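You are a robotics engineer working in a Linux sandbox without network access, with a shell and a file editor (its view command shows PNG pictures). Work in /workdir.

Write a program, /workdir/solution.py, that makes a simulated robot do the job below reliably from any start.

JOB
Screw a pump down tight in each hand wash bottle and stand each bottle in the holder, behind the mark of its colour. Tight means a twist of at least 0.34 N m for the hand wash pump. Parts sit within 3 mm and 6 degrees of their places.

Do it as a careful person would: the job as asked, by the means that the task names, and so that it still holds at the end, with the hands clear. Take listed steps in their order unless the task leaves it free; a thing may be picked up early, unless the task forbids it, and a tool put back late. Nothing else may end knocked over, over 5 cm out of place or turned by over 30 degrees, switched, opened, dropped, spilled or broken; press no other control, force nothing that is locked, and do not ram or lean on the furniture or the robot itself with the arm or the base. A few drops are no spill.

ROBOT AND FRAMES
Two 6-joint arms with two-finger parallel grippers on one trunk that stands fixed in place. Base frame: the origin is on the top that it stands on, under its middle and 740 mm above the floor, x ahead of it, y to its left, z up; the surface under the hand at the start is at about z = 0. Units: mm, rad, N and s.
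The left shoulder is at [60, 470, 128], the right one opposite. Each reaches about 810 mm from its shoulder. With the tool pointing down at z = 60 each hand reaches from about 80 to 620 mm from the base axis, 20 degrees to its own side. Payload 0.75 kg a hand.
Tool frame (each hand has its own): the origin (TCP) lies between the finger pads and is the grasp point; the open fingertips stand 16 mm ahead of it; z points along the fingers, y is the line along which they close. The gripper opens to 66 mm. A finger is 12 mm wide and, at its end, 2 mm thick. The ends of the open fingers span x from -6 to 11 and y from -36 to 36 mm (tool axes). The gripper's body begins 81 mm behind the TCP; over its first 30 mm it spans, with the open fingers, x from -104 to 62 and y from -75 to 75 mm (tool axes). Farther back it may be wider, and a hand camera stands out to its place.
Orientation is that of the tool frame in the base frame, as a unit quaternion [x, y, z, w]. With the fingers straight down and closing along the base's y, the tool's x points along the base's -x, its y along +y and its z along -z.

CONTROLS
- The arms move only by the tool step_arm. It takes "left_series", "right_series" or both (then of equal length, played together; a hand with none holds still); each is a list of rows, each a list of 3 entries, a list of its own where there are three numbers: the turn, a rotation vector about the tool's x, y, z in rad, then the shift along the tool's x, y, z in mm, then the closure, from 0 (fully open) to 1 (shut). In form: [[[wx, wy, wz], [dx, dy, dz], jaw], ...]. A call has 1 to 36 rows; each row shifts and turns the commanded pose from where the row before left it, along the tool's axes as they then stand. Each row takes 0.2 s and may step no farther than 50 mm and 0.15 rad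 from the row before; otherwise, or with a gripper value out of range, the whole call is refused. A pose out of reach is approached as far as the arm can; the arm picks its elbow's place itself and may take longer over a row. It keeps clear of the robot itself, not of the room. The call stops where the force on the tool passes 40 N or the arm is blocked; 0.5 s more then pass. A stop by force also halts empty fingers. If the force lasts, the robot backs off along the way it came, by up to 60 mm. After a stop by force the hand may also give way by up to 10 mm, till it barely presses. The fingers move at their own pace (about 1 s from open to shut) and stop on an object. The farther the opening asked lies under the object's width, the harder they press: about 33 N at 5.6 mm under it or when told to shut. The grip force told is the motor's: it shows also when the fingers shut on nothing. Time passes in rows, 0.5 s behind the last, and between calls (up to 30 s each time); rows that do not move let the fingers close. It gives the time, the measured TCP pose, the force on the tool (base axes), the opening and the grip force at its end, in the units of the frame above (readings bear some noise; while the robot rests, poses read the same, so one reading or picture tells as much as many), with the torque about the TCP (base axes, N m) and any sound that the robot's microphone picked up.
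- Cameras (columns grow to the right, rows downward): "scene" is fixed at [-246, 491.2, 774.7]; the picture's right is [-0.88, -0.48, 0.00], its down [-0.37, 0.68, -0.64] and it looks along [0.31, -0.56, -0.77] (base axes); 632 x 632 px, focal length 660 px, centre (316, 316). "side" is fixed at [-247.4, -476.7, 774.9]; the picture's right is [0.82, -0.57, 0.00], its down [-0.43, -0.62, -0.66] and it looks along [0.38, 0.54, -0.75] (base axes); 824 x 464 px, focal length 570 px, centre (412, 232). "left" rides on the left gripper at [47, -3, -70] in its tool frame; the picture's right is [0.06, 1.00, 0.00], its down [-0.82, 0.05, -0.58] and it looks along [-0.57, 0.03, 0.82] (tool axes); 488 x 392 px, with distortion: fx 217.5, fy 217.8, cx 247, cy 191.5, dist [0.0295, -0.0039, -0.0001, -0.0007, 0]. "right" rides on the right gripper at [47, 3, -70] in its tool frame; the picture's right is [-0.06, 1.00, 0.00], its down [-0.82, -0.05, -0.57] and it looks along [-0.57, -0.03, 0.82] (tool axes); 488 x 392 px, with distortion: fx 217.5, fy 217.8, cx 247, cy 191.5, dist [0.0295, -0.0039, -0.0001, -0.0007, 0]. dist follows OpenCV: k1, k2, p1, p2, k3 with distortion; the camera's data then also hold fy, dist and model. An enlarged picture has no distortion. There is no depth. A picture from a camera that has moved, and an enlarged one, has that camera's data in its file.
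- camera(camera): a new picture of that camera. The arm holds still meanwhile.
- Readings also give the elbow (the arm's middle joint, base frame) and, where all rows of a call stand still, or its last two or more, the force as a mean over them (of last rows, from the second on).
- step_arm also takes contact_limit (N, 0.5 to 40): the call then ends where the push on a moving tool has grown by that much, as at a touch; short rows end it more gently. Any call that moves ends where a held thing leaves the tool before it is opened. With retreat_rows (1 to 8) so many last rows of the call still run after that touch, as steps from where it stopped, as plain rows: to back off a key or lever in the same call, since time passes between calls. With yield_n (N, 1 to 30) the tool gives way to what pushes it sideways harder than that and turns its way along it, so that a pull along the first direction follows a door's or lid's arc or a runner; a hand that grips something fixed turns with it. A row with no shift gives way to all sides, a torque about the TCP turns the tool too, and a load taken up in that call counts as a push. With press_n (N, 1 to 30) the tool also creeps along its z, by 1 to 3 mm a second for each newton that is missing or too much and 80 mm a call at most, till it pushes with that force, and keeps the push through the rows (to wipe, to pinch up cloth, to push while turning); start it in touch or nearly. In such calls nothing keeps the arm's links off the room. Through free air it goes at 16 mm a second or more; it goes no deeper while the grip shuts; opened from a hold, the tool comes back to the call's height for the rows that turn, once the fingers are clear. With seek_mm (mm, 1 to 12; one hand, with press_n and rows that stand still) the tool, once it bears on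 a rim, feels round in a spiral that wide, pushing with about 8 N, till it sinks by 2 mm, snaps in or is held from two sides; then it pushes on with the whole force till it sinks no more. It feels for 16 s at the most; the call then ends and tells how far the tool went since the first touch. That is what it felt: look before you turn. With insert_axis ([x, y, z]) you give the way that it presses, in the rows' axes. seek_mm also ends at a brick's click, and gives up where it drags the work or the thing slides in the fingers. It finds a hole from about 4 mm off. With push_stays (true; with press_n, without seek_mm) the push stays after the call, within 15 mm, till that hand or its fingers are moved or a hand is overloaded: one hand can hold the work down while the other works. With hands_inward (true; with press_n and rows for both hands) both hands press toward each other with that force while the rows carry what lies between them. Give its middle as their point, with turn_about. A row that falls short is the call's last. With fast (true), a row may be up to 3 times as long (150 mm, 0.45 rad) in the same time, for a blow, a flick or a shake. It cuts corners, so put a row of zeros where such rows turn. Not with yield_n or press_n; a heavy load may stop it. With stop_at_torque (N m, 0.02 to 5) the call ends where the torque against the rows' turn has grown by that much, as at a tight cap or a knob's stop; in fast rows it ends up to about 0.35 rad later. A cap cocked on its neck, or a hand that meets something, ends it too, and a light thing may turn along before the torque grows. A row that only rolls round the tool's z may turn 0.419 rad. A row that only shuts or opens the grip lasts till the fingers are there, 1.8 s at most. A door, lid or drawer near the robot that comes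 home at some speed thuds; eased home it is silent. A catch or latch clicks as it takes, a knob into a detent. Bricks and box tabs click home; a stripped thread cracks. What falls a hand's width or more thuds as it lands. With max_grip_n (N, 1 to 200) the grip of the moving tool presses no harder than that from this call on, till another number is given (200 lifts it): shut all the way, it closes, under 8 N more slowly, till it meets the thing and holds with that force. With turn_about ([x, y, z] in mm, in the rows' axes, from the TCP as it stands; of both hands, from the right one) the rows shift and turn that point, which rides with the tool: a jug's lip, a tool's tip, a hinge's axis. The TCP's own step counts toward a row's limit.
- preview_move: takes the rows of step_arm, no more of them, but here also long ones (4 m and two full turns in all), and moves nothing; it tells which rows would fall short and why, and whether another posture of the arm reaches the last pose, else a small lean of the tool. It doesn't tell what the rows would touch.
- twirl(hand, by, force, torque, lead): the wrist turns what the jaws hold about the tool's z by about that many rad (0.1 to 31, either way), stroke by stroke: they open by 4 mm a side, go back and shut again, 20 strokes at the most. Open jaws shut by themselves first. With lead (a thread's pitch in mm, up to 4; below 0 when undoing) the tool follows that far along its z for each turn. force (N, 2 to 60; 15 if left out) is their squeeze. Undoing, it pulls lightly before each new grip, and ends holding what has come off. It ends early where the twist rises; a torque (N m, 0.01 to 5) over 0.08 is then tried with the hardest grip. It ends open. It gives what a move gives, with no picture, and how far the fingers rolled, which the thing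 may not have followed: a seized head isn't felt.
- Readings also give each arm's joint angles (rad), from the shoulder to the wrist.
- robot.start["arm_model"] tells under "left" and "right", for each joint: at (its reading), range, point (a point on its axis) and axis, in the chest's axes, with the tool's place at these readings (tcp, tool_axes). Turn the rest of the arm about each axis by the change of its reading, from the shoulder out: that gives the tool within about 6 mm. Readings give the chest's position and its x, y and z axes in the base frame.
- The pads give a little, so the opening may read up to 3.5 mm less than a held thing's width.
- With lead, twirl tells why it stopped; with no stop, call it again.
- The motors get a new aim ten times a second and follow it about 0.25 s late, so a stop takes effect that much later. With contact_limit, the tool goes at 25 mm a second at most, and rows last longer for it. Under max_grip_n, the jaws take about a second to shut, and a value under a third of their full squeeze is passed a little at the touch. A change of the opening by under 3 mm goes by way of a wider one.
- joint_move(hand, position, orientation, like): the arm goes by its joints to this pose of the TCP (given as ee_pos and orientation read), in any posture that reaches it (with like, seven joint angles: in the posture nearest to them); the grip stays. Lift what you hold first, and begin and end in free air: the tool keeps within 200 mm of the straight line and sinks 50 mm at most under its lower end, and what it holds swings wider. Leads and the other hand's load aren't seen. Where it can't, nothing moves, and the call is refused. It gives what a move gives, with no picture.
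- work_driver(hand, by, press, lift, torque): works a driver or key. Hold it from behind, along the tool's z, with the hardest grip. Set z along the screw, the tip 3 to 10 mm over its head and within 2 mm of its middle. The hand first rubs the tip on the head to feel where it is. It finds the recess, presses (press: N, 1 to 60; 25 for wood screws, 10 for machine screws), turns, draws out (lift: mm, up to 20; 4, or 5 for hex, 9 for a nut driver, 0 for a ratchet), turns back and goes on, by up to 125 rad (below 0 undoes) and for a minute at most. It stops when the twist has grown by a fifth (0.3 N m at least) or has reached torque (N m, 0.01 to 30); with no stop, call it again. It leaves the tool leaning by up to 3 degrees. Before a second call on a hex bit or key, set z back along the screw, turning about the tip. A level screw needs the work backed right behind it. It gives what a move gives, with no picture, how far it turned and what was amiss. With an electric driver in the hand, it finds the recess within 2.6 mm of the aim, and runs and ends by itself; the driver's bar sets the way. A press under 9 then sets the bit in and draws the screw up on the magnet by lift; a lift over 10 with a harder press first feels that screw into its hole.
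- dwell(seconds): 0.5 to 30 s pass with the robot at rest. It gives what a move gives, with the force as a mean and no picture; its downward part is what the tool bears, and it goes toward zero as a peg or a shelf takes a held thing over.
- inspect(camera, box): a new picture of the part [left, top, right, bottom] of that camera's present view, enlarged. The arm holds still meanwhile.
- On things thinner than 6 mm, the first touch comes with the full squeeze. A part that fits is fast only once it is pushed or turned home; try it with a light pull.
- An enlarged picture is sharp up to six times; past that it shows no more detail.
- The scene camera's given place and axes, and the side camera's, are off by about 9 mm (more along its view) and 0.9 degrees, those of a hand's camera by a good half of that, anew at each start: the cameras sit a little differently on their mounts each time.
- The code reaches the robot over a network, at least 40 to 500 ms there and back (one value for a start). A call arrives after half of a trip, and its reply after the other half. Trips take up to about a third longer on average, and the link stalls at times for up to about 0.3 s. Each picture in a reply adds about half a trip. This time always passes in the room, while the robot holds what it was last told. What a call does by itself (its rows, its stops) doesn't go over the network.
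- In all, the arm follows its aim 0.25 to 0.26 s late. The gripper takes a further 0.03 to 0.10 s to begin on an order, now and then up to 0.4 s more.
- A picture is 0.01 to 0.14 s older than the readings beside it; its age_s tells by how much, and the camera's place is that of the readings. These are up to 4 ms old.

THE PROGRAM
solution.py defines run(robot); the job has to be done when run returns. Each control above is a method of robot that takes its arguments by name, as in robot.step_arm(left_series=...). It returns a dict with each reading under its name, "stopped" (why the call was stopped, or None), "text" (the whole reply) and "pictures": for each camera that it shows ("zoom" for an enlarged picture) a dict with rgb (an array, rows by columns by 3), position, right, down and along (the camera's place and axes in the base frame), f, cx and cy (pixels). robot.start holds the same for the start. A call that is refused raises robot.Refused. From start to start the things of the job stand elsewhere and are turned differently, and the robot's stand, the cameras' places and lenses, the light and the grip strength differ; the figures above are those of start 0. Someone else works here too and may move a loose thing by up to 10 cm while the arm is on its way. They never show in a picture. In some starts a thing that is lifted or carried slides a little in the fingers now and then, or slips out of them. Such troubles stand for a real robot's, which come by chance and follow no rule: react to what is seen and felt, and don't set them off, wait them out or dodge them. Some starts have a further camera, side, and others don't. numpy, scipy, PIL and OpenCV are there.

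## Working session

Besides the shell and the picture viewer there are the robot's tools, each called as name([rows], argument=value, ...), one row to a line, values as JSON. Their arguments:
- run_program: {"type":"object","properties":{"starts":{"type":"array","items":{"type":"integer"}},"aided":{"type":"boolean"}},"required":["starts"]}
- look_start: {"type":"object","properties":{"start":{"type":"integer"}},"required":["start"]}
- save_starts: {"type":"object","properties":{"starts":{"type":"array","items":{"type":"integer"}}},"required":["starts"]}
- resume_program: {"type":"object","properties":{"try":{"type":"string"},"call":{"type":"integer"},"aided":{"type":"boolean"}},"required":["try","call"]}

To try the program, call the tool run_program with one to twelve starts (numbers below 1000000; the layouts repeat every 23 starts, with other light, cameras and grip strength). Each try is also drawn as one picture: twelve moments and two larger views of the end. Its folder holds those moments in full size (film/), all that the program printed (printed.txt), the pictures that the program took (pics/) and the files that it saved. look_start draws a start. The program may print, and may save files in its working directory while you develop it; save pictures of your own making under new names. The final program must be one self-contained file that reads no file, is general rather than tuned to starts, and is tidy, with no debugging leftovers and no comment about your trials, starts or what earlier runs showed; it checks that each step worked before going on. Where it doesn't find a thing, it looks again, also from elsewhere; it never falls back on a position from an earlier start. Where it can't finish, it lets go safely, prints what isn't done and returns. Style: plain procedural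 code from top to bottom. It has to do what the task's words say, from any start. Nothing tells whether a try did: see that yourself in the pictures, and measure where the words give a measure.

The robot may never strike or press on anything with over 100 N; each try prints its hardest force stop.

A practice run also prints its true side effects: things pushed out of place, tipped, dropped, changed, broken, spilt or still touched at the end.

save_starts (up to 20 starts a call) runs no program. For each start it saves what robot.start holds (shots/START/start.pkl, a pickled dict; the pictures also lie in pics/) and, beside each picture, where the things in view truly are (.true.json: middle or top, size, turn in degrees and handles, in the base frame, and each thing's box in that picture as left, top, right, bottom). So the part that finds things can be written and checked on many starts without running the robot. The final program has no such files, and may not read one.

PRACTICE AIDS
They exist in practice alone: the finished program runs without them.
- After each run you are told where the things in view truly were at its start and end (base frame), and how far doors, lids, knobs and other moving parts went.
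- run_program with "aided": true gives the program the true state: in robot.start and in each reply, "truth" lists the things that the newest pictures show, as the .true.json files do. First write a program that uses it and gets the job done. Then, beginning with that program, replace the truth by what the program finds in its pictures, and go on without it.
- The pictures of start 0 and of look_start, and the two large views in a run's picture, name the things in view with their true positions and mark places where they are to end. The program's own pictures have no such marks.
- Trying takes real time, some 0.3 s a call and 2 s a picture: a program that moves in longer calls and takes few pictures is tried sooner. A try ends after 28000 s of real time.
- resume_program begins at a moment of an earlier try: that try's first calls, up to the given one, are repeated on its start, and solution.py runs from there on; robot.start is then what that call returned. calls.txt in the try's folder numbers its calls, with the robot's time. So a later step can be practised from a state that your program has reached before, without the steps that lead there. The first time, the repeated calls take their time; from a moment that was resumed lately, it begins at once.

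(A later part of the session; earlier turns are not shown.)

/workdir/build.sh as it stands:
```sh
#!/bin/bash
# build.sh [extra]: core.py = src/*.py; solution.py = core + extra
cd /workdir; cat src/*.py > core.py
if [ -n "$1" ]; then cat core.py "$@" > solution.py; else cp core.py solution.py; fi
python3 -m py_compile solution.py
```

```bash
cd /workdir && cat src/65_look.py src/70_plan.py
```

```text
# ---------------------------------------------------------------- looking about

BOTTLES = ("blue bottle", "purple bottle")


def near_hand(point):
    return "left" if point[1] > 0 else "right"


def park(hand):
    """Takes a hand high up to its own side, its camera toward the middle of the table."""
    side = -SENSE[hand]
    travel(hand, ik(hand, frame([210, side * 380, 340], [0, -side * 0.2, -1], [0, side, 0]))[0])


def viewpoints(hand, target, distances, slopes, margin, count=500):
    """Rows of joint angles from which the hand's camera has the target above its fingers."""
    random, poses = S["random"], []
    for _ in range(count):
        slope, roll = random.uniform(*slopes), random.uniform(-np.pi, np.pi)
        back = np.cos(slope) * heading(random.uniform(-np.pi, np.pi)) + np.sin(slope) * UP
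        aim = frame(target + random.uniform(*distances) * back, -back, heading(roll))
        poses.append(aim @ pose(rot([-random.uniform(0.25, 0.45), random.uniform(-0.2, 0.2), 0]), 0))
    Q = ik(hand, np.array(poses) @ inv(S[hand]["mount"]))
    Q = Q[slack(hand, Q) > 0.08]
    return Q[clearance(hand, Q) > margin] if len(Q) else Q


def share_in_view(view, name):
    return visible(view, outline_points(view, name, S["things"][name], 8), [name]).mean()


def glance(cameras, names):
    """Notes roughly where those of the things are that are still missing."""
    for camera in cameras:
        if all(name in S["things"] for name in names):
            return
        view = picture(camera)
        for name in names:
            found = None if name in S["things"] else find(view, name)
            if found:
                S["things"][name] = found[0]


def sweep(names):
    """Looks for things, from ever new places, till each is roughly found."""
    glance(S["fixed"], names)
    for attempt in range(14):
        missing = [name for name in names if name not in S["things"]]
        if not missing:
            return
        hand = HANDS[attempt % 2]
        if attempt >= 2:
            park(OTHER[hand])
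            target = np.array([S["random"].uniform(0, 400), -SENSE[hand] * S["random"].uniform(0, 400), 0])
            Q = viewpoints(hand, target, (400, 480), (1.0, 1.57), 60)
            Q = Q[chain(hand, Q)[0][:, 2, 3] > 320] if len(Q) else Q
            if len(Q):
                travel(hand, Q[np.abs(Q - angles(hand)).sum(1).argmin()])
        glance([hand], names)
    missing = [name for name in names if name not in S["things"]]
    if missing:
        raise Trouble("not found: " + ", ".join(missing))


def refind(view, name):
    """A thing's pose in a view, where it was or within a hand's span of that; else None."""
    T = S["things"][name]
    found = match(view, name, T)
    if not found or found[1] < 0.8:
        found = max(filter(None, [found, find(view, name, T[:2, 3], 150)]), key=lambda f: f[1], default=None)
    log("   refind", view["camera"], name, found and (found[0][:3, 3] - T[:3, 3], found[1], found[2]))
    return found and found[0]


def recheck(view, names):
    """Brings the places of things up to date from a hand's view. Returns those that it found."""
    found = {name: refind(view, name) for name in names if name in S["things"] and share_in_view(view, name) > 0.55}
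    found = {name: T for name, T in found.items() if T is not None}
    S["things"].update(found)
    return set(found)


def examine(name):
    """Takes a hand's camera to where it sees a thing well, and notes the thing's place."""
    tried = []
    for _ in range(6):
        sweep([name])
        T = S["things"][name]
        hand = near_hand(T[:3, 3])
        park(OTHER[hand])
        target = corners(name, T, 0).mean(0)
        distances = (430, 560) if name == "leaflet" else (230, 330)
        Q = viewpoints(hand, target, distances, (0.5 if name == "leaflet" else 0.8, 1.3), 45)
        Q = [q for q in Q if all(np.abs(q - old).max() > 0.6 for old in tried)]
        Q = sorted(Q, key=lambda q: np.abs(q - angles(hand)).sum())[:40]
        if Q:
            tried.append(max(Q, key=lambda q: min(share_in_view(blank_view(hand, q), name), 0.95)))
            travel(hand, tried[-1])
            if recheck(picture(hand), [name]):
                return
        del S["things"][name]
    raise Trouble(f"the {name} was not found")


def survey():
    """Makes sure of the place of every thing."""
    names, sure = ["leaflet", "holder", *BOTTLES, *S["pumps"]], set()
    for hand in HANDS:
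        park(hand)
    S["floor"] = 120.0
    sweep(names)
    for hand in HANDS:
        sure |= recheck(picture(hand), [name for name in names if name not in sure or
                                        near_hand(S["things"][name][:3, 3]) == hand])
    for name in names:
        if name not in sure:
            examine(name)
    for hand in HANDS:
        park(hand)
    S["floor"] = 0.0


def align(camera):
    """Corrects a fixed camera's pose, so that it shows the things where the hands' cameras do."""
    view, points, seen = picture(camera), [], []
    for name, T in S["things"].items():
        found = find(view, name, T[:2, 3], 70)
        if found:
            X = apply(inv(found[0]), outline_points(view, name, found[0], 12))
            X = X * [0, 0, 1] if kind(name) in ("pump", "bottle") else X
            points.append(apply(T, X))
            seen.append(pixels(view, apply(found[0], X)))

    def misses(d):
        uv = pixels(dict(view, eye=view["eye"] @ twist(d)), np.vstack(points))
        return np.r_[(uv - np.vstack(seen)).ravel(), d / [0.005, 0.005, 0.005, 3, 3, 5]]

    if len(points) >= 3:
        S["fixed"][camera] = view["eye"] @ twist(least_squares(misses, np.zeros(6), loss="soft_l1").x)
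        S["aligned"].append(camera)


def watch():
    """Looks, without moving, whether someone has shifted a thing, and notes its new place."""
    left = [name for name in S["things"] if not any(name in S[hand]["load"] or name == S[hand]["steadies"]
                                                    for hand in HANDS)]
    for camera in [*HANDS, *S["aligned"]]:
        names = [name for name in left if share_in_view(blank_view(camera), name) > 0.7]
        view = picture(camera) if names else None
        for name in names:
            T = refind(view, name)
            if T is not None:
                left.remove(name)
                if np.linalg.norm(corners(name, T, 0)[:, :2].mean(0) - corners(name, where(name), 0)[:, :2].mean(0)) > 14:
                    log("MOVED", name, T[:3, 3])
                    S["things"][name] = T


def calibrate():
    """Shows the holder to both hands in many postures, and learns from that how the arms are off."""
    sightings, good, era = [], {hand: [] for hand in HANDS}, 0
    for turn in range(10):
        hand = HANDS[turn % 2]
        if min(len(seen) for seen in good.values()) >= 9:
            return
        park(OTHER[hand])
        distances, margin = ((260, 360), 60) if len(good[hand]) < 3 else ((190, 320), 35)
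        Q = viewpoints(hand, S["things"]["holder"][:3, 3], distances, (0.75, 1.57), margin)[:60]
        Q = [q for q in Q if share_in_view(blank_view(hand, q), "holder") > 0.9]
        chosen = []
        while len(chosen) < min(5, len(Q)):
            chosen.append(Q[cdist(Q, good[hand] + chosen + [angles(hand)]).min(1).argmax()])
        while chosen:
            travel(hand, chosen.pop(cdist(chosen, [angles(hand)]).argmin()), margin=margin)
            view, holder = picture(hand), S["things"]["holder"]
            loose = [0.1] * 3 + [30] * 3
            found = match(view, "holder", holder, loose)
            if not found or found[1] < 0.9:
                found = find(view, "holder", holder[:2, 3], 170, loose)
            if not found:
                continue
            if np.linalg.norm(found[0][:2, 3] - holder[:2, 3]) > (70, 40, 25, 15, 10)[min(len(good[hand]), 4)]:
                era += 1
            sightings.append(sighting(view, found[0], found[3], era))
            misfit = solve_arms(sightings)
            good = {h: [s["angles"] for s, m in zip(sightings, misfit) if s["hand"] == h and m < 3] for h in HANDS}
            log("cal", hand, era, found[1], found[0][:3, 3] - holder[:3, 3], misfit.max())
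    raise Trouble("the arms could not be measured against the holder")


# ---------------------------------------------------------------- choosing grips and places

# How the steadying hand leans and how high it grips; how high the TCP is on a bottle's neck.
SIDE_LEAN, SIDE_HEIGHT, NECK_GRIP = 0.235, 52.0, 115.0
# How high a collar's middle is as the tube's end clears the neck, and as the collar rests on the neck.
ABOVE_NECK, ON_NECK = 230.0, 112.5
# The fingers' opening round a collar or a neck.
AJAR = 50.0
CIRCLE = np.arange(-12, 12) * np.pi / 12
PLACES = np.array([[x, y, 0.0] for x in range(-20, 330, 15) for y in range(-360, 361, 15)])


def backed(T, distance):
    return moved(T, -distance * T[:3, 2])


def side_grip(place, azimuth):
    ahead = np.cos(SIDE_LEAN) * heading(azimuth) - np.sin(SIDE_LEAN) * UP
    return frame(place + SIDE_HEIGHT * UP, ahead, -UP)


def top_grip(point, azimuth, tilt=0.0):
    """A pose that points down, with its x toward the azimuth, and leans that way by tilt."""
    return frame(point, -UP, heading(azimuth)) @ pose(rot([0, -tilt, 0]), 0)


def lying_grip(T, tilt, turn=0.0):
    """A pose on the collar of a pump that lies at T."""
    return backed(top_grip(T[:3, 3], bearing(T[:3, 2]) + turn, tilt), 6)


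def standing_grip(bottle, T, turn, tilt=0.0):
    """A pose on the collar of the pump in a bottle at T, with the nozzle between the fingers."""
    return backed(top_grip(T[:3, 3] + S["collar"][bottle] * UP, bearing(T[:3, 0]) + turn, tilt), 7)


def grip_leeway(hand, grips, skip, opening=AJAR, other=None, backs=(0, 35, 70)):
    """The least leeway along the straight way in to each of some grips."""
    poses = [backed(T, back) for T in grips for back in backs]
    room = leeway(hand, poses, skip, opening, other).reshape(len(grips), -1).min(1)
    jumps = np.abs(np.diff(ik(hand, np.array(poses)).reshape(len(grips), -1, 6), axis=1)).max((1, 2))
    return np.where(jumps < 0.7, room, np.minimum(room, -1.0))


def fitting_grip(hand, pump, skip=(), other=None):
    """The best grip for taking a lying pump to a bottle, in the pump's frame, and its leeway."""
    T = S["things"][pump]
    grips = [lying_grip(T, tilt) for tilt in (0.58, 0.5, 0.42)]
    room = grip_leeway(hand, grips, (pump, "table", *skip), other=other)
    best = (np.minimum(room, 18) - 2 * np.arange(len(grips))).argmax()
    return inv(T) @ grips[best], room[best]


def insertion_leeway(hand, place, grip, skip, other=None):
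    """The leeway for lowering a pump into a bottle and drawing the hand back, for each yaw in CIRCLE."""
    down, up = ([flat(*place[:2], yaw, z) @ grip for yaw in CIRCLE] for z in (ON_NECK, ABOVE_NECK))
    swing = np.abs(ik(hand, np.array(down)) - ik(hand, np.array(up))).max(1)
    room = np.minimum(grip_leeway(hand, down, skip, other=other, backs=(0, 45)), leeway(hand, up, skip, AJAR, other))
    return np.where(swing < 0.9, room, -1.0)


def screwing_room(hand, place, skip):
    """The least clearance of a hand that rolls all round on a collar at place."""
    Q = ik(hand, top_grip(place + ON_NECK * UP, 0.0)).repeat(len(CIRCLE), 0)
    Q[:, 5] = CIRCLE
    return clearance(hand, Q, skip, AJAR).min()


def spot_gaps(name, poses):
    """How far a thing would be from the table's edge and all else, at each of some poses."""
    balls, poses = placed(np.eye(4), name), np.array(poses)
    P = balls[:, :3] @ poses[:, :3, :3].transpose(0, 2, 1) + poses[:, None, :3, 3]
    others = np.vstack([placed(T, other) for other, T in S["things"].items() if kind(other) in BALLS and other != name])
    near = (cdist(P.reshape(-1, 3), others[:, :3]) - others[:, 3]).min(1).reshape(P.shape[:2])
    return (np.minimum(np.minimum(near, P[..., 0] - TABLE[0, 0]), room_gap(P)) - balls[:, 3]).min(1)


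def stations(bottle, pump, top):
    """Yields (place, azimuth of the steadying hand) for work on a bottle, best first. pump may be None."""
    side, here, skip = OTHER[top], S["things"][bottle], (bottle, "table", "arm")
    places = np.r_[[here[:3, 3] * [1, 1, 0]], PLACES]
    gaps = spot_gaps(bottle, [flat(*place[:2]) for place in places])
    near = np.flatnonzero((gaps > 14) & (np.linalg.norm((places - SHOULDER[top])[:, :2], axis=1) < 500))
    tries = [(k, bearing(places[k] - SHOULDER[side]) + turn) for k in near for turn in np.arange(-1.2, 1.21, 0.12)]
    room = leeway(side, [side_grip(places[k], azimuth) for k, azimuth in tries], skip)
    way = np.linalg.norm(places - places[0], axis=1)
    merit = [min(free, gaps[k], 22) - 0.02 * way[k] + 8 * (k == 0) + 0.08 * min(places[k, 0], 40)
             for free, (k, _) in zip(room, tries)]
    for i in [i for i in np.argsort(merit)[::-1] if room[i] > 9][:300]:
        place, azimuth = places[tries[i][0]], tries[i][1]
        hold = side_grip(place, azimuth)
        fits = grip_leeway(side, [hold], skip, OPEN)[0] > 9 and screwing_room(top, place, skip) > 12
        if fits and pump:
            S["things"][bottle] = flat(*place[:2])
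            grip, free = fitting_grip(top, pump, other=ik(side, hold))
            S["things"][bottle] = here
            fits = free > 12 and insertion_leeway(top, place, grip, (bottle, pump), ik(side, hold)).max() > 12
        if fits:
            yield place, azimuth


def pump_spots(pump, hand):
    """Poses to which a lying pump may be shifted for the hand to take it well, best first."""
    T = at_rest(pump, S["things"][pump])
    centred = moved(T, -T[:3, 3] * [1, 1, 0])
    spots = [(flat(x, y, turn) @ centred, turn) for x, y, _ in PLACES[::3] for turn in CIRCLE[::2]
             if np.hypot(x - T[0, 3], y - T[1, 3]) < 300 and near_hand([x, y]) == hand]
    gaps = spot_gaps(pump, [spot for spot, _ in spots])
    spots = [(*spots[k], gaps[k]) for k in np.flatnonzero(gaps > 15)]
    room = grip_leeway(hand, [lying_grip(spot, 0.58) for spot, _, _ in spots], (pump, "table", "arm"))
    merit = [min(gap, 60) + min(free, 45) + 0.1 * spot[0, 3] - 0.1 * np.linalg.norm((spot - T)[:3, 3])
             - 4 * abs(turn) + S["random"].uniform(0, 10) for (spot, turn, gap), free in zip(spots, room)]
    return [spots[i][0] for i in np.argsort(merit)[::-1] if room[i] > 20][:60]


def carrying_grips(name):
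    """The poses in which a hand may take a thing from above, each with a penalty."""
    T = S["things"][name]
    if kind(name) == "pump":
        return [(lying_grip(T, tilt, turn), 10 * abs(tilt) + turn) for turn in (0, np.pi)
                for tilt in np.arange(-0.6, 0.61, 0.15)]
    if name in S["collar"]:
        return [(standing_grip(name, T, turn, tilt), 25 * abs(tilt)) for turn in (0, np.pi)
                for tilt in np.arange(-0.45, 0.46, 0.15)]
    return [(top_grip(T[:3, 3] + NECK_GRIP * UP, azimuth, tilt), 40 * abs(tilt))
            for azimuth in CIRCLE for tilt in (-0.2, 0, 0.2)]


def level_route(hand, grip, start, goal, height):
    """Legs of a way that takes a held thing, level and that high, from above one pose to above another."""
    held = moved(start, -start[:3, 3] * [1, 1, 0]) @ grip

    def joints(X):
        return ik(hand, np.array([flat(300 * x, 300 * y, turn, height) @ held for x, y, turn in X]))

    ends = np.array([[*start[:2, 3] / 300, 0], [*goal[:2, 3] / 300, bearing((goal @ inv(start))[:3, 0])]])
    if np.nanmax(np.abs(np.diff(joints(np.linspace(*ends, 40))[:, 5])), initial=0) > np.pi:
        ends[1, 2] -= 2 * np.pi * np.sign(ends[1, 2])
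    return route(hand, ends, 9, ("table", "arm"), joints)


def plan_carry(name, goals, height):
    """A hand, its grip in the thing's frame and one of the goals that it can carry it to; or None."""
    T, skip = at_rest(name, S["things"][name]), (name, "table", "arm")
    grips, choices = carrying_grips(name), []
    for hand in HANDS if goals else ():
        for (grip, penalty), free in zip(grips, grip_leeway(hand, [grip for grip, _ in grips], skip)):
            if free < 4:
                continue
            ends = np.array(goals) @ inv(T) @ grip
            swings = np.abs(ik(hand, ends) - ik(hand, grip)).sum(1)
            for k, (room, swing) in enumerate(zip(grip_leeway(hand, ends, skip), swings)):
                if room > 6:
                    merit = min(free, 25) + min(room, 25) - penalty - 2 * swing - 10 * k / len(goals)
                    choices.append((merit, hand, inv(T) @ grip, goals[k]))
    for _, hand, grip, goal in sorted(choices, key=lambda choice: -choice[0])[:8]:
        S[hand]["load"] = {name: inv(grip)}
        try:
            level_route(hand, grip, T, goal, height)
            return hand, grip, goal
        except Trouble:
            continue
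        finally:
            S[hand]["load"] = {}
    return None


def plan_stopover(bottle, goals, height):
    """A plan that takes a bottle to a free spot from which it can be carried on to a goal; or None."""
    here, end = S["things"][bottle], goals[0]
    spots = [flat(x, y, bearing(end[:3, 0])) for x, y, _ in PLACES[::2] if np.hypot(*(here[:2, 3] - [x, y])) > 25]
    spots = [spot for spot, gap in zip(spots, spot_gaps(bottle, spots)) if gap > 15]
    spots.sort(key=lambda spot: abs(spot[1, 3]) + 0.3 * np.linalg.norm((spot - end)[:2, 3]) + S["random"].uniform(0, 120))
    for spot in spots[:12]:
        S["things"][bottle] = spot
        onward = plan_carry(bottle, goals, height)
        S["things"][bottle] = here
        plan = onward and plan_carry(bottle, [spot], height)
        if plan:
            return plan
    return None
```

```bash
cd /workdir && cat src/80_work.py src/90_main.py; cat t.py; cat dev.py
```

```text
# ---------------------------------------------------------------- taking, carrying and setting down

# How high things are carried over the table, and over the holder.
LOW_CARRY, HIGH_CARRY = 8.0, 41.0


def sight(hand, name):
    """Looks closely at a thing from where the hand is. Notes its place and returns the view."""
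    T = S["things"][name]
    view = picture(hand, corners(name, T, 15))
    found = match(view, name, T)
    log("sight", hand, name, found and (found[0][:3, 3], found[0][:3, 3] - T[:3, 3], found[1], found[2]))
    if found and found[1] > 0.65:
        S["things"][name] = found[0]
    elif not recheck(picture(hand), [name]):
        raise Trouble(f"the {name} is not where it was")
    return view


def grasp(hand, name, grip, thickness):
    """Slides the open hand to a grip and closes it."""
    if slide(hand, grip, 6, within=1.0):
        raise Trouble(f"the {hand} hand met something on its way to the {name}")
    log("at grip", untwist(inv(grip) @ tool(hand)))
    if abs(set_jaws(hand, 0) - thickness) > 4:
        raise Trouble(f"the {name} is not in the {hand} hand")
    log("gripped", untwist(inv(grip) @ tool(hand)), *ft(hand))


def take(hand, name, grip_at, opening, thickness):
    """Closes a hand on a thing. grip_at gives the tool's pose from the thing's."""
    def before(distance):
        return backed(grip_at(S["things"][name]), distance)

    def check_room():
        if grip_leeway(hand, [before(0)], (name, "table"), opening)[0] < 0:
            raise Trouble(f"the {hand} hand has no room at the {name}")

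    if abs(width(hand) - opening) > 3:
        set_jaws(hand, opening)
    check_room()
    way = np.vstack(route(hand, [angles(hand), ik(hand, before(70))[0]], 22))
    for q in way[chain(hand, way)[0][:, 2, 3] > 180][-1:]:
        travel(hand, q)
    watch()
    for _ in range(3):
        check_room()
        travel(hand, ik(hand, before(70))[0])
        sight(hand, name)
        if np.linalg.norm((before(70) - tool(hand))[:3, 3]) < 14:
            break
    check_room()
    slide(hand, before(32), within=2.0)
    sight(hand, name)
    if np.linalg.norm((before(32) - tool(hand))[:3, 3]) > 9:
        raise Trouble(f"the {name} has moved under the hand")
    grasp(hand, name, before(0), thickness)


def pick(hand, name, grip):
    """Takes hold of a thing in order to carry it, at a grip given in the thing's frame."""
    open_bottle = kind(name) == "bottle" and name not in S["collar"]
    take(hand, name, lambda T: T @ grip, AJAR, 24.5 if open_bottle else 30.5)
    T = S["things"][name]
    S[hand].update(load={name: inv(tool(hand)) @ T}, home=at_rest(name, T), laden=kind(name) == "bottle")


def in_hand(hand, name):
    """Checks that a thing is still held, and measures how it lies. Returns the grip in its frame."""
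    if width(hand) < 20:
        raise Trouble(f"the {name} has slipped out of the hand")
    T = where(name)
    view = picture(hand, corners(name, T, 12))
    found = fit(view, name, T, [0.04, 0.1, 0.08, 2.5, 1, 3.5], (7, 5, 3, 2, 1.5), tool(hand))
    if found[1] < 0.75:
        wider = fit(view, name, T, [0.1, 0.3, 0.3, 6, 2, 8], (16, 12, 9, 7, 5, 3, 2, 1.5), tool(hand))
        found = max(found, wider, key=lambda result: result[1])
    log("in hand", name, untwist(inv(tool(hand)) @ found[0] @ inv(T) @ tool(hand)) * [57, 57, 57, 1, 1, 1], found[0][:3, 3], found[1], found[2], *ft(hand))
    if found[1] < 0.55:
        raise Trouble(f"the {name} does not lie in the hand as it should")
    S[hand]["load"][name] = inv(tool(hand)) @ found[0]
    return inv(S[hand]["load"][name])


def bring(hand, name, T, speed=5, within=None):
    """Takes a held thing along a straight line to a pose."""
    if slide(hand, T @ inv(S[hand]["load"][name]), speed, within):
        raise Trouble(f"the {hand} arm was stopped while it held the {name}")


def release(hand, distance=70):
    """Opens a hand and draws it back along its fingers."""
    for name in S[hand]["load"]:
        S["things"][name] = at_rest(name, where(name))
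    opening = OPEN if S[hand]["steadies"] else max(AJAR, width(hand))
    S[hand].update(load={}, laden=False, steadies=None)
    set_jaws(hand, opening)
    slide(hand, backed(tool(hand), distance))


def carry(hand, name, goal, height):
    """Lifts a held thing and takes it, level, to above a pose."""
    start = at_rest(name, where(name))
    start[2, 3] = at_rest(name, flat(*TABLE[0]) @ start)[2, 3]
    bring(hand, name, moved(start, height * UP))
    grip = in_hand(hand, name)
    if np.linalg.norm((where(name) - moved(start, height * UP))[:3, 3]) > 3:
        bring(hand, name, moved(start, height * UP))
    run_legs(hand, level_route(hand, grip, start, goal, height), 16)
    in_hand(hand, name)


def set_down(hand, name, goal):
    """Lowers a held thing to a pose in which it rests, and lets go."""
    bring(hand, name, moved(goal, 3 * UP), within=2.0)
    S[hand]["laden"] = False
    bring(hand, name, moved(goal, -1.0 * UP), 2)
    log("down", (where(name) - goal)[:3, 3], *ft(hand))
    release(hand)
    sight(hand, name)


def lower_into_pocket(hand, bottle):
    """Stands a bottle that hangs over the holder in its pocket."""
    for attempt in range(7):
        if not recheck(picture(hand), ["holder"]):
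            watch()
        in_hand(hand, bottle)
        goal = pocket(bottle)
        if np.linalg.norm((goal - where(bottle))[:2, 3]) > 12:
            raise Trouble("the holder has moved")
        aim = moved(goal, 1.8 * (attempt > 1) * heading(2.4 * attempt))
        bring(hand, bottle, moved(aim, (HOLDER_TOP + 4 - POCKET_FLOOR) * UP), 3, within=0.8)
        log("over", (where(bottle) - goal)[:3, 3], *ft(hand))
        bring(hand, bottle, moved(aim, (HOLDER_TOP - 7 - POCKET_FLOOR) * UP), 2)
        log("into", (where(bottle) - goal)[:3, 3], *ft(hand))
        in_hand(hand, bottle)
        if where(bottle)[2, 3] < HOLDER_TOP - 3.5:
            return set_down(hand, bottle, goal)
        bring(hand, bottle, moved(goal, (HIGH_CARRY - 4 - POCKET_FLOOR) * UP))
    raise Trouble(f"the {bottle} does not go into its pocket")


def shift(name, goals, heights, end=set_down):
    """Carries a thing to one of some poses, as low as it can, if need be by way of a stopover."""
    for hand in HANDS:
        if S[hand]["jaw"] < 1 and tool(hand)[2, 3] < 150:
            park(hand)
    for stopover in (True, False):
        plans = ((plan_carry(name, goals, height), height) for height in heights)
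        plan, height = next(((plan, height) for plan, height in plans if plan), (None, heights[-1]))
        last = plan is not None
        if not last and stopover and kind(name) == "bottle":
            plan = plan_stopover(name, goals, height)
        if not plan:
            raise Trouble(f"no hand can carry the {name} to its place")
        hand, grip, goal = plan
        log("SHIFT", name, hand, goal[:3, 3], height, last)
        park(OTHER[hand])
        pick(hand, name, grip)
        carry(hand, name, goal, height)
        if last:
            return end(hand, name, goal)
        set_down(hand, name, goal)


# ---------------------------------------------------------------- fitting a pump

# The twist that counts as tight, and the wrist's own friction that shows in its reading.
TIGHT, WRIST_FRICTION = 0.34, 0.06
PITCH = 3.2
# The wrist rolls between minus and plus this angle.
ROLL = 2.85


def steady(hand, bottle, azimuth):
    """Grips a standing bottle from the side."""
    take(hand, bottle, lambda T: side_grip(T[:3, 3], azimuth), OPEN, 55.5)
    S[hand]["steadies"] = bottle


def insert(hand, pump, bottle):
    """Takes a lying pump and lowers it into a steadied bottle till its collar rests on the neck."""
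    grip, room = fitting_grip(hand, pump)
    pick(hand, pump, grip)
    bring(hand, pump, moved(where(pump), 25 * UP))
    grip = in_hand(hand, pump)
    room = insertion_leeway(hand, S["things"][bottle][:3, 3], grip, (bottle, pump))
    best = (np.minimum(room, 25) + 0.2 * (np.roll(room, 1) + np.roll(room, -1)).clip(0, 40)).argmax()
    if room[best] < 4:
        raise Trouble(f"the {hand} hand has no room over the {bottle}")

    def over(height, tip_first):
        T = flat(*S["things"][bottle][:2, 3], CIRCLE[best], height)
        return moved(T, -3 * tip_first * T[:3, 0])

    travel(hand, ik(hand, over(ABOVE_NECK, True) @ grip)[0], 30)
    in_hand(hand, pump)
    sight_neck(hand, bottle)
    for attempt in range(3):
        bring(hand, pump, over(ABOVE_NECK - 10, True), within=1.5)
        for height, tip_first, within in ((190, True, None), (150, False, 1.5), (126, False, 1.0), (ON_NECK, False, None)):
            bring(hand, pump, over(height, tip_first), 5 if height > 130 else 3, within)
            in_hand(hand, pump)
            off = where(pump) - over(height, tip_first)
            if np.linalg.norm(off[:3, 3]) > 6 or lean(where(pump)) > 0.12 or off[2, 3] > 3.5:
                break
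        else:
            S["collar"][bottle] = ON_NECK
            S["things"][bottle] = flat(*S["things"][bottle][:2, 3], bearing(where(pump)[:3, 0]))
            S[hand]["load"] = {}
            S["pumps"].remove(pump)
            del S["things"][pump]
            return release(hand, 45)
        bring(hand, pump, over(ABOVE_NECK, True))
        in_hand(hand, pump)
        sight_neck(hand, bottle)
    raise Trouble(f"the {pump} does not go into the {bottle}")


def sight_neck(hand, bottle):
    """Measures a steadied bottle's place past the pump that hangs over it."""
    T = S["things"][bottle]
    found = fit(picture(hand, corners(bottle, T, 10)), bottle, T, [0.005, 0.005, 0, 4, 4, 0.3], (6, 4, 2.5, 1.5))
    log("neck", found[0][:3, 3] - T[:3, 3], found[1], found[2])
    if found[1] > 0.6 and found[2] > 40:
        S["things"][bottle] = levelled(found[0])


def sight_collar(hand, bottle):
    """Measures the pump in a bottle: notes its height and its nozzle's way, and returns its lean."""
    view = sight(hand, bottle)
    T = moved(S["things"][bottle], S["collar"][bottle] * UP)
    found = fit(view, "pump top", T, [0.04, 0.04, 0.1, 2.5, 2.5, 3], (5, 3, 2, 1.5), own=[bottle])
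    log("collar", found[0][:3, 3], found[0][:3, 2], found[1], found[2])
    if found[1] < 0.65:
        raise Trouble(f"the pump does not sit in the {bottle} as it should")
    S["things"][bottle], S["collar"][bottle] = levelled(found[0]), found[0][2, 3]
    return lean(found[0])


def twist_felt(hand):
    """The torque against the hand's clockwise roll, as the wrist's motor reads it."""
    axis = Rotation.from_quat(S["now"][hand + "_orientation"]).as_matrix()[:, 2]
    return -np.dot(S["now"][hand + "_torque"], axis)


def take_collar(hand, bottle, way):
    """Grips a pump's collar from above, with the wrist wound back for a stroke that way (1 is clockwise)."""
    def wound(turn):
        roll = way * SENSE[hand] * ik(hand, standing_grip(bottle, S["things"][bottle], turn))[0, 5]
        return roll if roll > 0.05 - ROLL else np.inf

    for _ in range(2):
        turn = min((0, np.pi), key=wound)
        travel(hand, ik(hand, backed(standing_grip(bottle, S["things"][bottle], turn), 48))[0], margin=10)
        tilt = sight_collar(hand, bottle)
        grip = standing_grip(bottle, S["things"][bottle], turn)
        if abs(ik(hand, grip)[0, 5] - angles(hand)[5]) < 0.4:
            break
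    grasp(hand, "collar", grip, 30.5)
    return tilt


def stroke(hand, bottle, way, readings):
    """Rolls the gripped pump till the wrist is at its end, the pump is tight or the fingers slip.

    Adds each twist felt to readings, and returns how far it rolled since the twist began to rise.
    """
    start, T = tool(hand), S["things"][bottle]
    first = ik(hand, start)[0, 5]
    rolled, rise, span = 0.0, 0.0, ROLL - way * SENSE[hand] * first
    while rolled < span - 0.01 and rise < 0.85:
        firm = way > 0 and len(readings) > 0 and readings[-1] > idle_twist(readings) + 0.09
        angle = min(0.07 if firm else 0.25 if len(readings) > 20 else 0.35, span - rolled)
        rolled, rise = rolled + angle, rise + angle if firm else 0.0
        Q = ik(hand, moved(start, -way * (0.8 + PITCH * (rolled - rise) / (2 * np.pi)) * UP)).repeat(3, 0)
        Q[:, 5] = first + way * SENSE[hand] * (rolled - angle * np.array([2, 1, 0]) / 3)
        if follow(hand, Q) or width(hand) < 20:
            raise Trouble(f"the {hand} hand lost its hold on the pump")
        readings.append(twist_felt(hand))
        log("roll", rolled, rise, readings[-1], (tool(hand) - start)[:3, 3], *ft(hand), "|", *ft(OTHER[hand])[:4])
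        if way > 0 and readings[-1] > tight_reading(readings) + 0.1:
            break
    S["things"][bottle] = T @ flat(0, 0, -way * rolled)
    S["collar"][bottle] -= way * PITCH * (rolled - rise) / (2 * np.pi)
    release(hand, 48)
    return rise


def idle_twist(readings):
    """What the wrist reads while the pump runs freely on its thread."""
    return np.clip(np.median(readings), 0.08, 0.2)


def tight_reading(readings):
    """What the wrist reads at the least twist that counts as tight."""
    return TIGHT + max(WRIST_FRICTION, idle_twist(readings) - 0.06)


def screw(hand, bottle):
    """Turns the pump in a steadied bottle, stroke by stroke, till it is down and tight."""
    readings, slips = [], 0
    for _ in range(12):
        take_collar(hand, bottle, 1)
        slips += stroke(hand, bottle, 1, readings) > 0.8
        peak, least = max(readings), tight_reading(readings)
        if peak < least + (0.1 if slips < 2 else 0.03):
            continue
        if sight_collar(hand, bottle) < 0.06 and S["collar"][bottle] < ON_NECK - 2.8:
            log("TIGHT", bottle, peak, least, S["collar"][bottle])
            return S["tight"].add(bottle)
        for _ in range(2):
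            take_collar(hand, bottle, -1)
            stroke(hand, bottle, -1, [])
        readings, slips = [], 0
    raise Trouble(f"the pump in the {bottle} does not get tight")


def next_pump(bottle):
    """The free pump for a bottle, such that both bottles have short ways to their pumps."""
    others = [other for other in BOTTLES if other != bottle and other not in S["collar"]]

    def apart(a, b):
        return np.sum((S["things"][a] - S["things"][b])[:2, 3] ** 2)

    return min(S["pumps"], key=lambda pump: apart(bottle, pump) - sum(apart(other, pump) for other in others))


def fit_pump(bottle):
    """Brings a bottle to where both hands can work on it, and screws a pump into it."""
    pump = None if bottle in S["collar"] else next_pump(bottle)
    top = near_hand(S["things"][pump or bottle][:3, 3])
    for _ in range(3):
        handy = not pump or fitting_grip(top, pump, (bottle, "arm"))[1] > 12
        station = next(stations(bottle, pump, top), None) if handy else None
        if station or not pump:
            break
        shift(pump, pump_spots(pump, top), [LOW_CARRY, HIGH_CARRY])
    if not station:
        raise Trouble(f"there is no place to work on the {bottle}")
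    place, azimuth = station
    log("STATION", bottle, pump, top, place, azimuth)
    if np.linalg.norm(place[:2] - S["things"][bottle][:2, 3]) > 1:
        shift(bottle, [flat(*place[:2], yaw) for yaw in sorted(CIRCLE, key=abs)], [LOW_CARRY, HIGH_CARRY])
    park(top)
    steady(OTHER[top], bottle, azimuth)
    mark("steadied " + bottle)
    if pump:
        insert(top, pump, bottle)
    screw(top, bottle)
    park(top)
    release(OTHER[top])
    park(OTHER[top])
    mark("fitted " + bottle)


# ---------------------------------------------------------------- the job

def begin(robot):
    """Sets up the state, and draws both hands up and back from the things."""
    S.update(robot=robot, now=robot.start, lens=robot.start["pictures"], random=np.random.default_rng(0),
             things={}, pumps=["first pump", "second pump"], collar={}, tight=set(), aligned=[], floor=120.0)
    S["fixed"] = {camera: given_eye(data) for camera, data in S["lens"].items() if camera not in HANDS}
    for hand in HANDS:
        S[hand] = dict(jaw=0.0, drag=np.zeros(6), load={}, laden=False, steadies=None)
        set_errors(hand, np.zeros(18))
        S[hand]["command"] = rest_command(hand)
    for hand in HANDS:
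        T = tool(hand)
        goal = SHOULDER[hand] + 270 * heading(bearing(T[:3, 3] - SHOULDER[hand])) + 212 * UP
        follow(hand, paced(hand, line(hand, T, pose(T[:3, :3], goal)), 36))


def standing_right(bottle):
    """Whether a bottle, as last seen, stands in its pocket."""
    if bottle not in S["tight"] or not {bottle, "holder"} <= set(S["things"]):
        return False
    return np.linalg.norm((S["things"][bottle] - pocket(bottle))[:2, 3]) < 8


def put_back(hand, name):
    """Returns a held thing to where it was taken from."""
    home = S[hand]["home"]
    if kind(name) == "bottle":
        carry(hand, name, home, HIGH_CARRY if where(name)[2, 3] > 2 * LOW_CARRY else LOW_CARRY)
    elif where(name)[2, 3] > 100:
        bring(hand, name, moved(where(name), max(ABOVE_NECK - where(name)[2, 3], 0) * UP))
        travel(hand, ik(hand, moved(home, 25 * UP) @ inv(S[hand]["load"][name]))[0], 30)
    else:
        carry(hand, name, home, max(where(name)[2, 3] - home[2, 3], LOW_CARRY))
    set_down(hand, name, home)


def let_go():
    """Sets down what the hands hold, frees them and takes them up; the steadying hand goes last."""
    S["floor"] = 0.0
    for hand in sorted(HANDS, key=lambda hand: S[hand]["steadies"] is not None):
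        for free in (put_back_load, open_up, park):
            try:
                free(hand)
            except Trouble as trouble:
                print("While letting go:", trouble)


def put_back_load(hand):
    for name in list(S[hand]["load"]):
        if width(hand) > 20:
            put_back(hand, name)


def open_up(hand):
    if S[hand]["jaw"] == 1 or tool(hand)[2, 3] < 150:
        release(hand, 50)


def work(attempt):
    """Does all that is still to be done; raises Trouble where a step fails."""
    if "measured" not in S:
        for hand in HANDS:
            park(hand)
        S["floor"] = 120.0
        sweep(["leaflet", "holder"])
        calibrate()
        S["measured"] = True
    survey()
    for camera in S["fixed"]:
        if camera not in S["aligned"]:
            align(camera)
    mark("surveyed")
    order = BOTTLES[::-1] if attempt % 2 else BOTTLES
    for bottle in order:
        if bottle not in S["tight"]:
            fit_pump(bottle)
    for bottle in order:
        if not standing_right(bottle):
            shift(bottle, [pocket(bottle)], [HIGH_CARRY], lambda hand, name, _: lower_into_pocket(hand, name))
            mark("stood " + bottle)
    survey()
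    if not all(standing_right(bottle) for bottle in BOTTLES):
        raise Trouble("a bottle is not in its pocket")


def run(robot):
    begin(robot)
    for attempt in range(8):
        try:
            work(attempt)
            print("Both pumps are tight and both bottles stand in the holder.")
            return
        except Trouble as trouble:
            print("Trouble:", trouble)
            let_go()
    for bottle in BOTTLES:
        if bottle not in S["tight"]:
            print(f"Not done: the {bottle} has no tight pump.")
        if not standing_right(bottle):
            print(f"Not done: the {bottle} is not in the holder.")
from dev import *
def fake_shift(name,goals,heights,end=None):
    for stopover in (True, False):
        plans = ((plan_carry(name, goals, height), height) for height in heights)
        plan, height = next(((plan, height) for plan, height in plans if plan), (None, heights[-1]))
        last = plan is not None
        if not last and stopover and kind(name) == "bottle": plan = plan_stopover(name, goals, height)
        if not plan: raise Trouble('no carry '+name)
        hand,grip,goal=plan
        MSG.append('%s%s %s t%.2f h%d (%.0f,%.0f)'%('' if last else 'VIA ',name,hand[0],lean(goal@grip@pose(rot([np.pi,0,0]),0)),height,*goal[:2,3]))
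        S['things'][name]=goal
        if last: return
core.shift=fake_shift; core.park=lambda h:None; core.release=lambda *a:None
def fs(hand,b,az): MSG.append('side %.0f'%leeway(hand,[side_grip(where(b)[:3,3],az)],(b,'table','arm'))[0])
def fi(hand,p,b):
    S['collar'][b]=107.6; S['pumps'].remove(p); del S['things'][p]; S['things'][b]=flat(*where(b)[:2,3],S['random'].uniform(-3.14,3.14))
core.steady=fs; core.insert=fi; core.screw=lambda h,b:S['tight'].add(b)
for s in eval(sys.argv[1]):
    st=setup(s); S['random']=np.random.default_rng(s+int(sys.argv[2])); MSG=[]; t=time.time()
    try:
        for b in BOTTLES: fit_pump(b)
        for b in BOTTLES: fake_shift(b,[pocket(b)],[HIGH_CARRY])
    except Trouble as e: MSG.append('FAIL '+str(e))
    print(s,' | '.join(MSG),'%.0fs'%(time.time()-t),flush=True)
import json,pickle,sys,time
from core import *
import core
np.set_printoptions(precision=2,suppress=True,linewidth=170)
def truth_all(s):
    T={}
    for c in ('scene','side','left','right'):
        try: t=json.load(open(f'/workdir/shots/{s}/pics/000_{c}.true.json'))['things']
        except Exception: continue
        for x in t: T[(x['name'],tuple(x['centre']))]=x
    return list(T.values())
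def lying_pump(x):
    d=heading(np.radians(x['yaw']+90)); side=np.cross(d,UP)
    nx=np.cos(.3)*side-np.sin(.3)*UP
    return frame(np.array(x['centre'])-36*d-14.5*nx,-d,nx)
def things_of(tr):
    W={}
    b=sorted([x for x in tr if 'bottle' in x['name'] and 'holder' not in x['name']],key=lambda x:x['centre'][1])
    for x,c in zip(b,COLOURS): W[c+' bottle']=flat(*x['centre'][:2])
    for i,x in enumerate(sorted([x for x in tr if 'pump' in x['name']],key=lambda x:x['centre'][1])): W[('first','second')[i]+' pump']=lying_pump(x)
    for x in tr:
        for k in('holder','leaflet'):
            if k in x['name']: W[k]=flat(*x['centre'][:2],np.radians(x['yaw']))
    return W
def setup(s):
    st=pickle.load(open(f'/workdir/shots/{s}/start.pkl','rb'))
    S['now']=st; S['floor']=0; S['random']=np.random.default_rng(0)
    for h in HANDS: S[h]=dict(base=np.eye(4),offset=np.zeros(6),load={},jaw=0,drag=np.zeros(6),laden=False,steadies=None)
    S['collar']={}; S['tight']=set(); S['pumps']=['first pump','second pump']; core.log=lambda *a:None; core.mark=core.log
    S['things']=things_of(truth_all(s))
    if 'leaflet' not in S['things']: S['things']['leaflet']=flat(450,130,-np.pi/2)
    return st
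MOUNT0={'left':frame([47.3,-2.9,-70.8],[-0.574,0.035,0.818],[0.0605,0.998,0]),'right':frame([47.2,2.6,-70.4],[-0.574,-0.034,0.818],[-0.06,0.998,0])}
def setup_cams(st):
    S['lens']=st['pictures']; S['fixed']={c:given_eye(p) for c,p in st['pictures'].items() if c not in HANDS}
    for h in HANDS: S[h]['mount']=MOUNT[h]
def draw(view,name,T,im=None,k=1,reach=1.5,own=()):
    if im is None: im=cv2.resize(view['rgb'][...,::-1].copy(),None,fx=k,fy=k,interpolation=cv2.INTER_CUBIC)
    E=edges(view,name,T,reach,own)
    for e,u in zip(E,pixels(view,apply(T,E[:,:3]))):
        good=e[7]>.3 and abs((u-e[5:7])@e[3:5])<max(.9*e[8],1)
        cv2.circle(im,tuple((np.clip((u+.5)*k-.5,-1e4,1e4)*16).astype(int).tolist()),14,(0,255,0) if good else (0,0,255),-1,cv2.LINE_AA,4)
    return im
```

```bash
cd /workdir && ./build.sh x_dev.py
```

```text
(no output)
```

run_program(starts=[8,10])

```text
start 8: the program ran to its end; ended at 633 s after 252 calls; force stops 0; side effects: none; picture: runs/019_start8/film.png
truly, at the start (base frame, mm): bottle holder middle [184.0, -58.0, 14.0], turned -87.0 degrees; hand wash bottle middle [65.0, -139.0, 56.0], turned -70.0 degrees; hand wash bottle middle [105.0, 128.0, 56.0], turned -34.0 degrees; hand wash pump middle [166.0, 248.0, 11.0], turned -105.0 degrees; hand wash pump middle [126.0, -275.0, 11.0], turned -90.0 degrees; hand wash leaflet middle [386.0, -48.0, 133.0], turned -100.0 degrees
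truly, at the end (base frame, mm): bottle holder middle [184.0, -58.0, 14.0], turned -87.0 degrees; hand wash bottle middle [65.0, -139.0, 56.0], turned -70.0 degrees; hand wash bottle middle [105.0, 128.0, 56.0], turned -34.0 degrees; hand wash pump middle [166.0, 248.0, 11.0], turned -105.0 degrees; hand wash pump middle [126.0, -275.0, 11.0], turned -90.0 degrees
79.0 #233    refind right leaflet ([-0.31  9.86  1.9 ] 0.97 88)
 579.0 #233    refind right holder ([ 0.03 -4.05  0.04] 1.00 352)
 579.0 #233    refind right blue bottle ([-1.07 -4.01  0.01] 0.88 85)
 579.0 #233    refind right first pump None
 579.0 #233    refind right second pump None
 579.0 #234    TEXT ["left joints allow a turn about the tool's z of: [1.222, -4.712]"]
 588.5 #235    refind left first pump None
 588.5 #237    TEXT ["left joints allow a turn about the tool's z of: [0.349, -5.76]"]
 595.3 #238    refind left first pump None
 595.3 #240    TEXT ["left joints allow a turn about the tool's z of: [1.92, -4.014]"]
 603.0 #241    refind left first pump None
 603.0 #243    TEXT ["left joints allow a turn about the tool's z of: [3.491, -2.443]"]
 612.1 #244    refind left first pump None
 612.1 #246    TEXT ["left joints allow a turn about the tool's z of: [4.189, -1.745]"]
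 618.2 #247    refind left first pump None
 618.2 #249    TEXT ["left joints allow a turn about the tool's z of: [5.061, -1.047]"]
 624.0 #250    refind left first pump None
Trouble: the first pump was not found
Traceback (most recent call last):
  File "solution.py", line 1703, in run
    work(attempt)
    ~~~~^^^^^^^^^
  File "solution.py", line 1681, in work
    survey()
    ~~~~~~^^
  File "solution.py", line 999, in survey
    examine(name)
    ~~~~~~~^^^^^^
  File "solution.py", line 984, in examine
    raise Trouble(f"the {name} was not found")
<run_path>.Trouble: the first pump was not found
 624.0 #250 MARK trouble cpu 152 {'holder': [184.2, -59.6, 0.1], 'leaflet': [385.7, -46.5, -2.0], 'blue bottle': [63.7, -139.2, -0.0], 'purple bottle': [105.6, 128.9, -0.0], 'second pump': [121.5, 269.3, 15.9]}
 624.0 #251    TEXT ["left joints allow a turn about the tool's z of: [1.745, -4.189]"]
 631.5 #252    TEXT ["left joints allow a turn about the tool's z of: [1.745, -4.189]"]
 632.7 #252 MARK let go cpu 152 {'holder': [184.2, -59.6, 0.1], 'leaflet': [385.7, -46.5, -2.0], 'blue bottle': [63.7, -139.2, -0.0], 'purple bottle': [105.6, 128.9, -0.0], 'second pump': [121.5, 269.3, 15.9]}
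Not done: the blue bottle has no tight pump.
Not done: the blue bottle is not in the holder.
Not done: the purple bottle has no tight pump.
Not done: the purple bottle is not in the holder.
 632.7 #252 MARK end cpu 152 {'holder': [184.2, -59.6, 0.1], 'leaflet': [385.7, -46.5, -2.0], 'blue bottle': [63.7, -139.2, -0.0], 'purple bottle': [105.6, 128.9, -0.0], 'second pump': [121.5, 269.3, 15.9]}

start 10: the program crashed; ended at 297 s after 131 calls; force stops 0; side effects: none; picture: runs/019_start10/film.png
truly, at the start (base frame, mm): bottle holder middle [185.0, 23.0, 14.0], turned -82.0 degrees; hand wash bottle middle [170.0, -152.0, 56.0], turned 174.0 degrees; hand wash bottle middle [15.0, 145.0, 56.0], turned -94.0 degrees; hand wash pump middle [130.0, 207.0, 11.0], turned -89.0 degrees; hand wash pump middle [144.0, -302.0, 11.0], turned -48.0 degrees; hand wash leaflet middle [381.0, 108.0, 133.0], turned -87.0 degrees
truly, at the end (base frame, mm): bottle holder middle [185.0, 23.0, 14.0], turned -82.0 degrees; hand wash bottle middle [166.0, -224.0, 56.0], turned 174.0 degrees; hand wash bottle middle [15.0, 145.0, 56.0], turned -94.0 degrees; hand wash pump middle [130.0, 207.0, 11.0], turned -89.0 degrees; hand wash pump middle [308.0, -314.0, 11.0], turned -18.0 degrees; hand wash leaflet middle [381.0, 108.0, 133.0], turned -87.0 degrees
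], 'holder': [181.4, 26.1, -0.1], 'blue bottle': [160.2, -224.1, 0.7], 'purple bottle': [12.3, 146.4, 0.0], 'first pump': [90.2, 219.6, 15.8], 'second pump': [281.1, -344.5, 16.2]}
Traceback (most recent call last):
  File "solution.py", line 1703, in run
    work(attempt)
    ~~~~^^^^^^^^^
  File "solution.py", line 1689, in work
    fit_pump(bottle)
    ~~~~~~~~^^^^^^^^
  File "solution.py", line 1602, in fit_pump
    steady(OTHER[top], bottle, azimuth)
    ~~~~~~^^^^^^^^^^^^^^^^^^^^^^^^^^^^^
  File "solution.py", line 1433, in steady
    take(hand, bottle, lambda T: side_grip(T[:3, 3], azimuth), OPEN, 55.5)
    ~~~~^^^^^^^^^^^^^^^^^^^^^^^^^^^^^^^^^^^^^^^^^^^^^^^^^^^^^^^^^^^^^^^^^^
  File "solution.py", line 1309, in take
    sight(hand, name)
    ~~~~~^^^^^^^^^^^^
  File "solution.py", line 1271, in sight
    raise Trouble(f"the {name} is not where it was")
<run_path>.Trouble: the blue bottle is not where it was

During handling of the above exception, another exception occurred:

Traceback (most recent call last):
  File "solution.py", line 1759, in run
    _run(Counting(robot)); mark('end')
    ~~~~^^^^^^^^^^^^^^^^^
  File "solution.py", line 1708, in run
    let_go()
    ~~~~~~^^
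  File "solution.py", line 1756, in let_go
    traceback.print_exc(file=sys.stdout); mark('trouble'); _let_go(); mark('let go')
                                                           ~~~~~~~^^
  File "solution.py", line 1656, in let_go
    free(hand)
    ~~~~^^^^^^
  File "solution.py", line 1669, in open_up
    release(hand, 50)
    ~~~~~~~^^^^^^^^^^
  File "solution.py", line 1352, in release
    set_jaws(hand, opening)
    ~~~~~~~~^^^^^^^^^^^^^^^
  File "solution.py", line 282, in set_jaws
    step(hand, [still], **options)
    ~~~~^^^^^^^^^^^^^^^^^^^^^^^^^^
  File "solution.py", line 202, in step
    S["now"] = S["robot"].step_arm(**{hand + "_series": rows}, **options)
               ~~~~~~~~~~~~~~~~~~~^^^^^^^^^^^^^^^^^^^^^^^^^^^^^^^^^^^^^^^
  File "solution.py", line 1734, in g
    r=f(**kw); CALLS[0]+=1
Refused: -0.0015151515151514694 is not a number from 0 to 1
```

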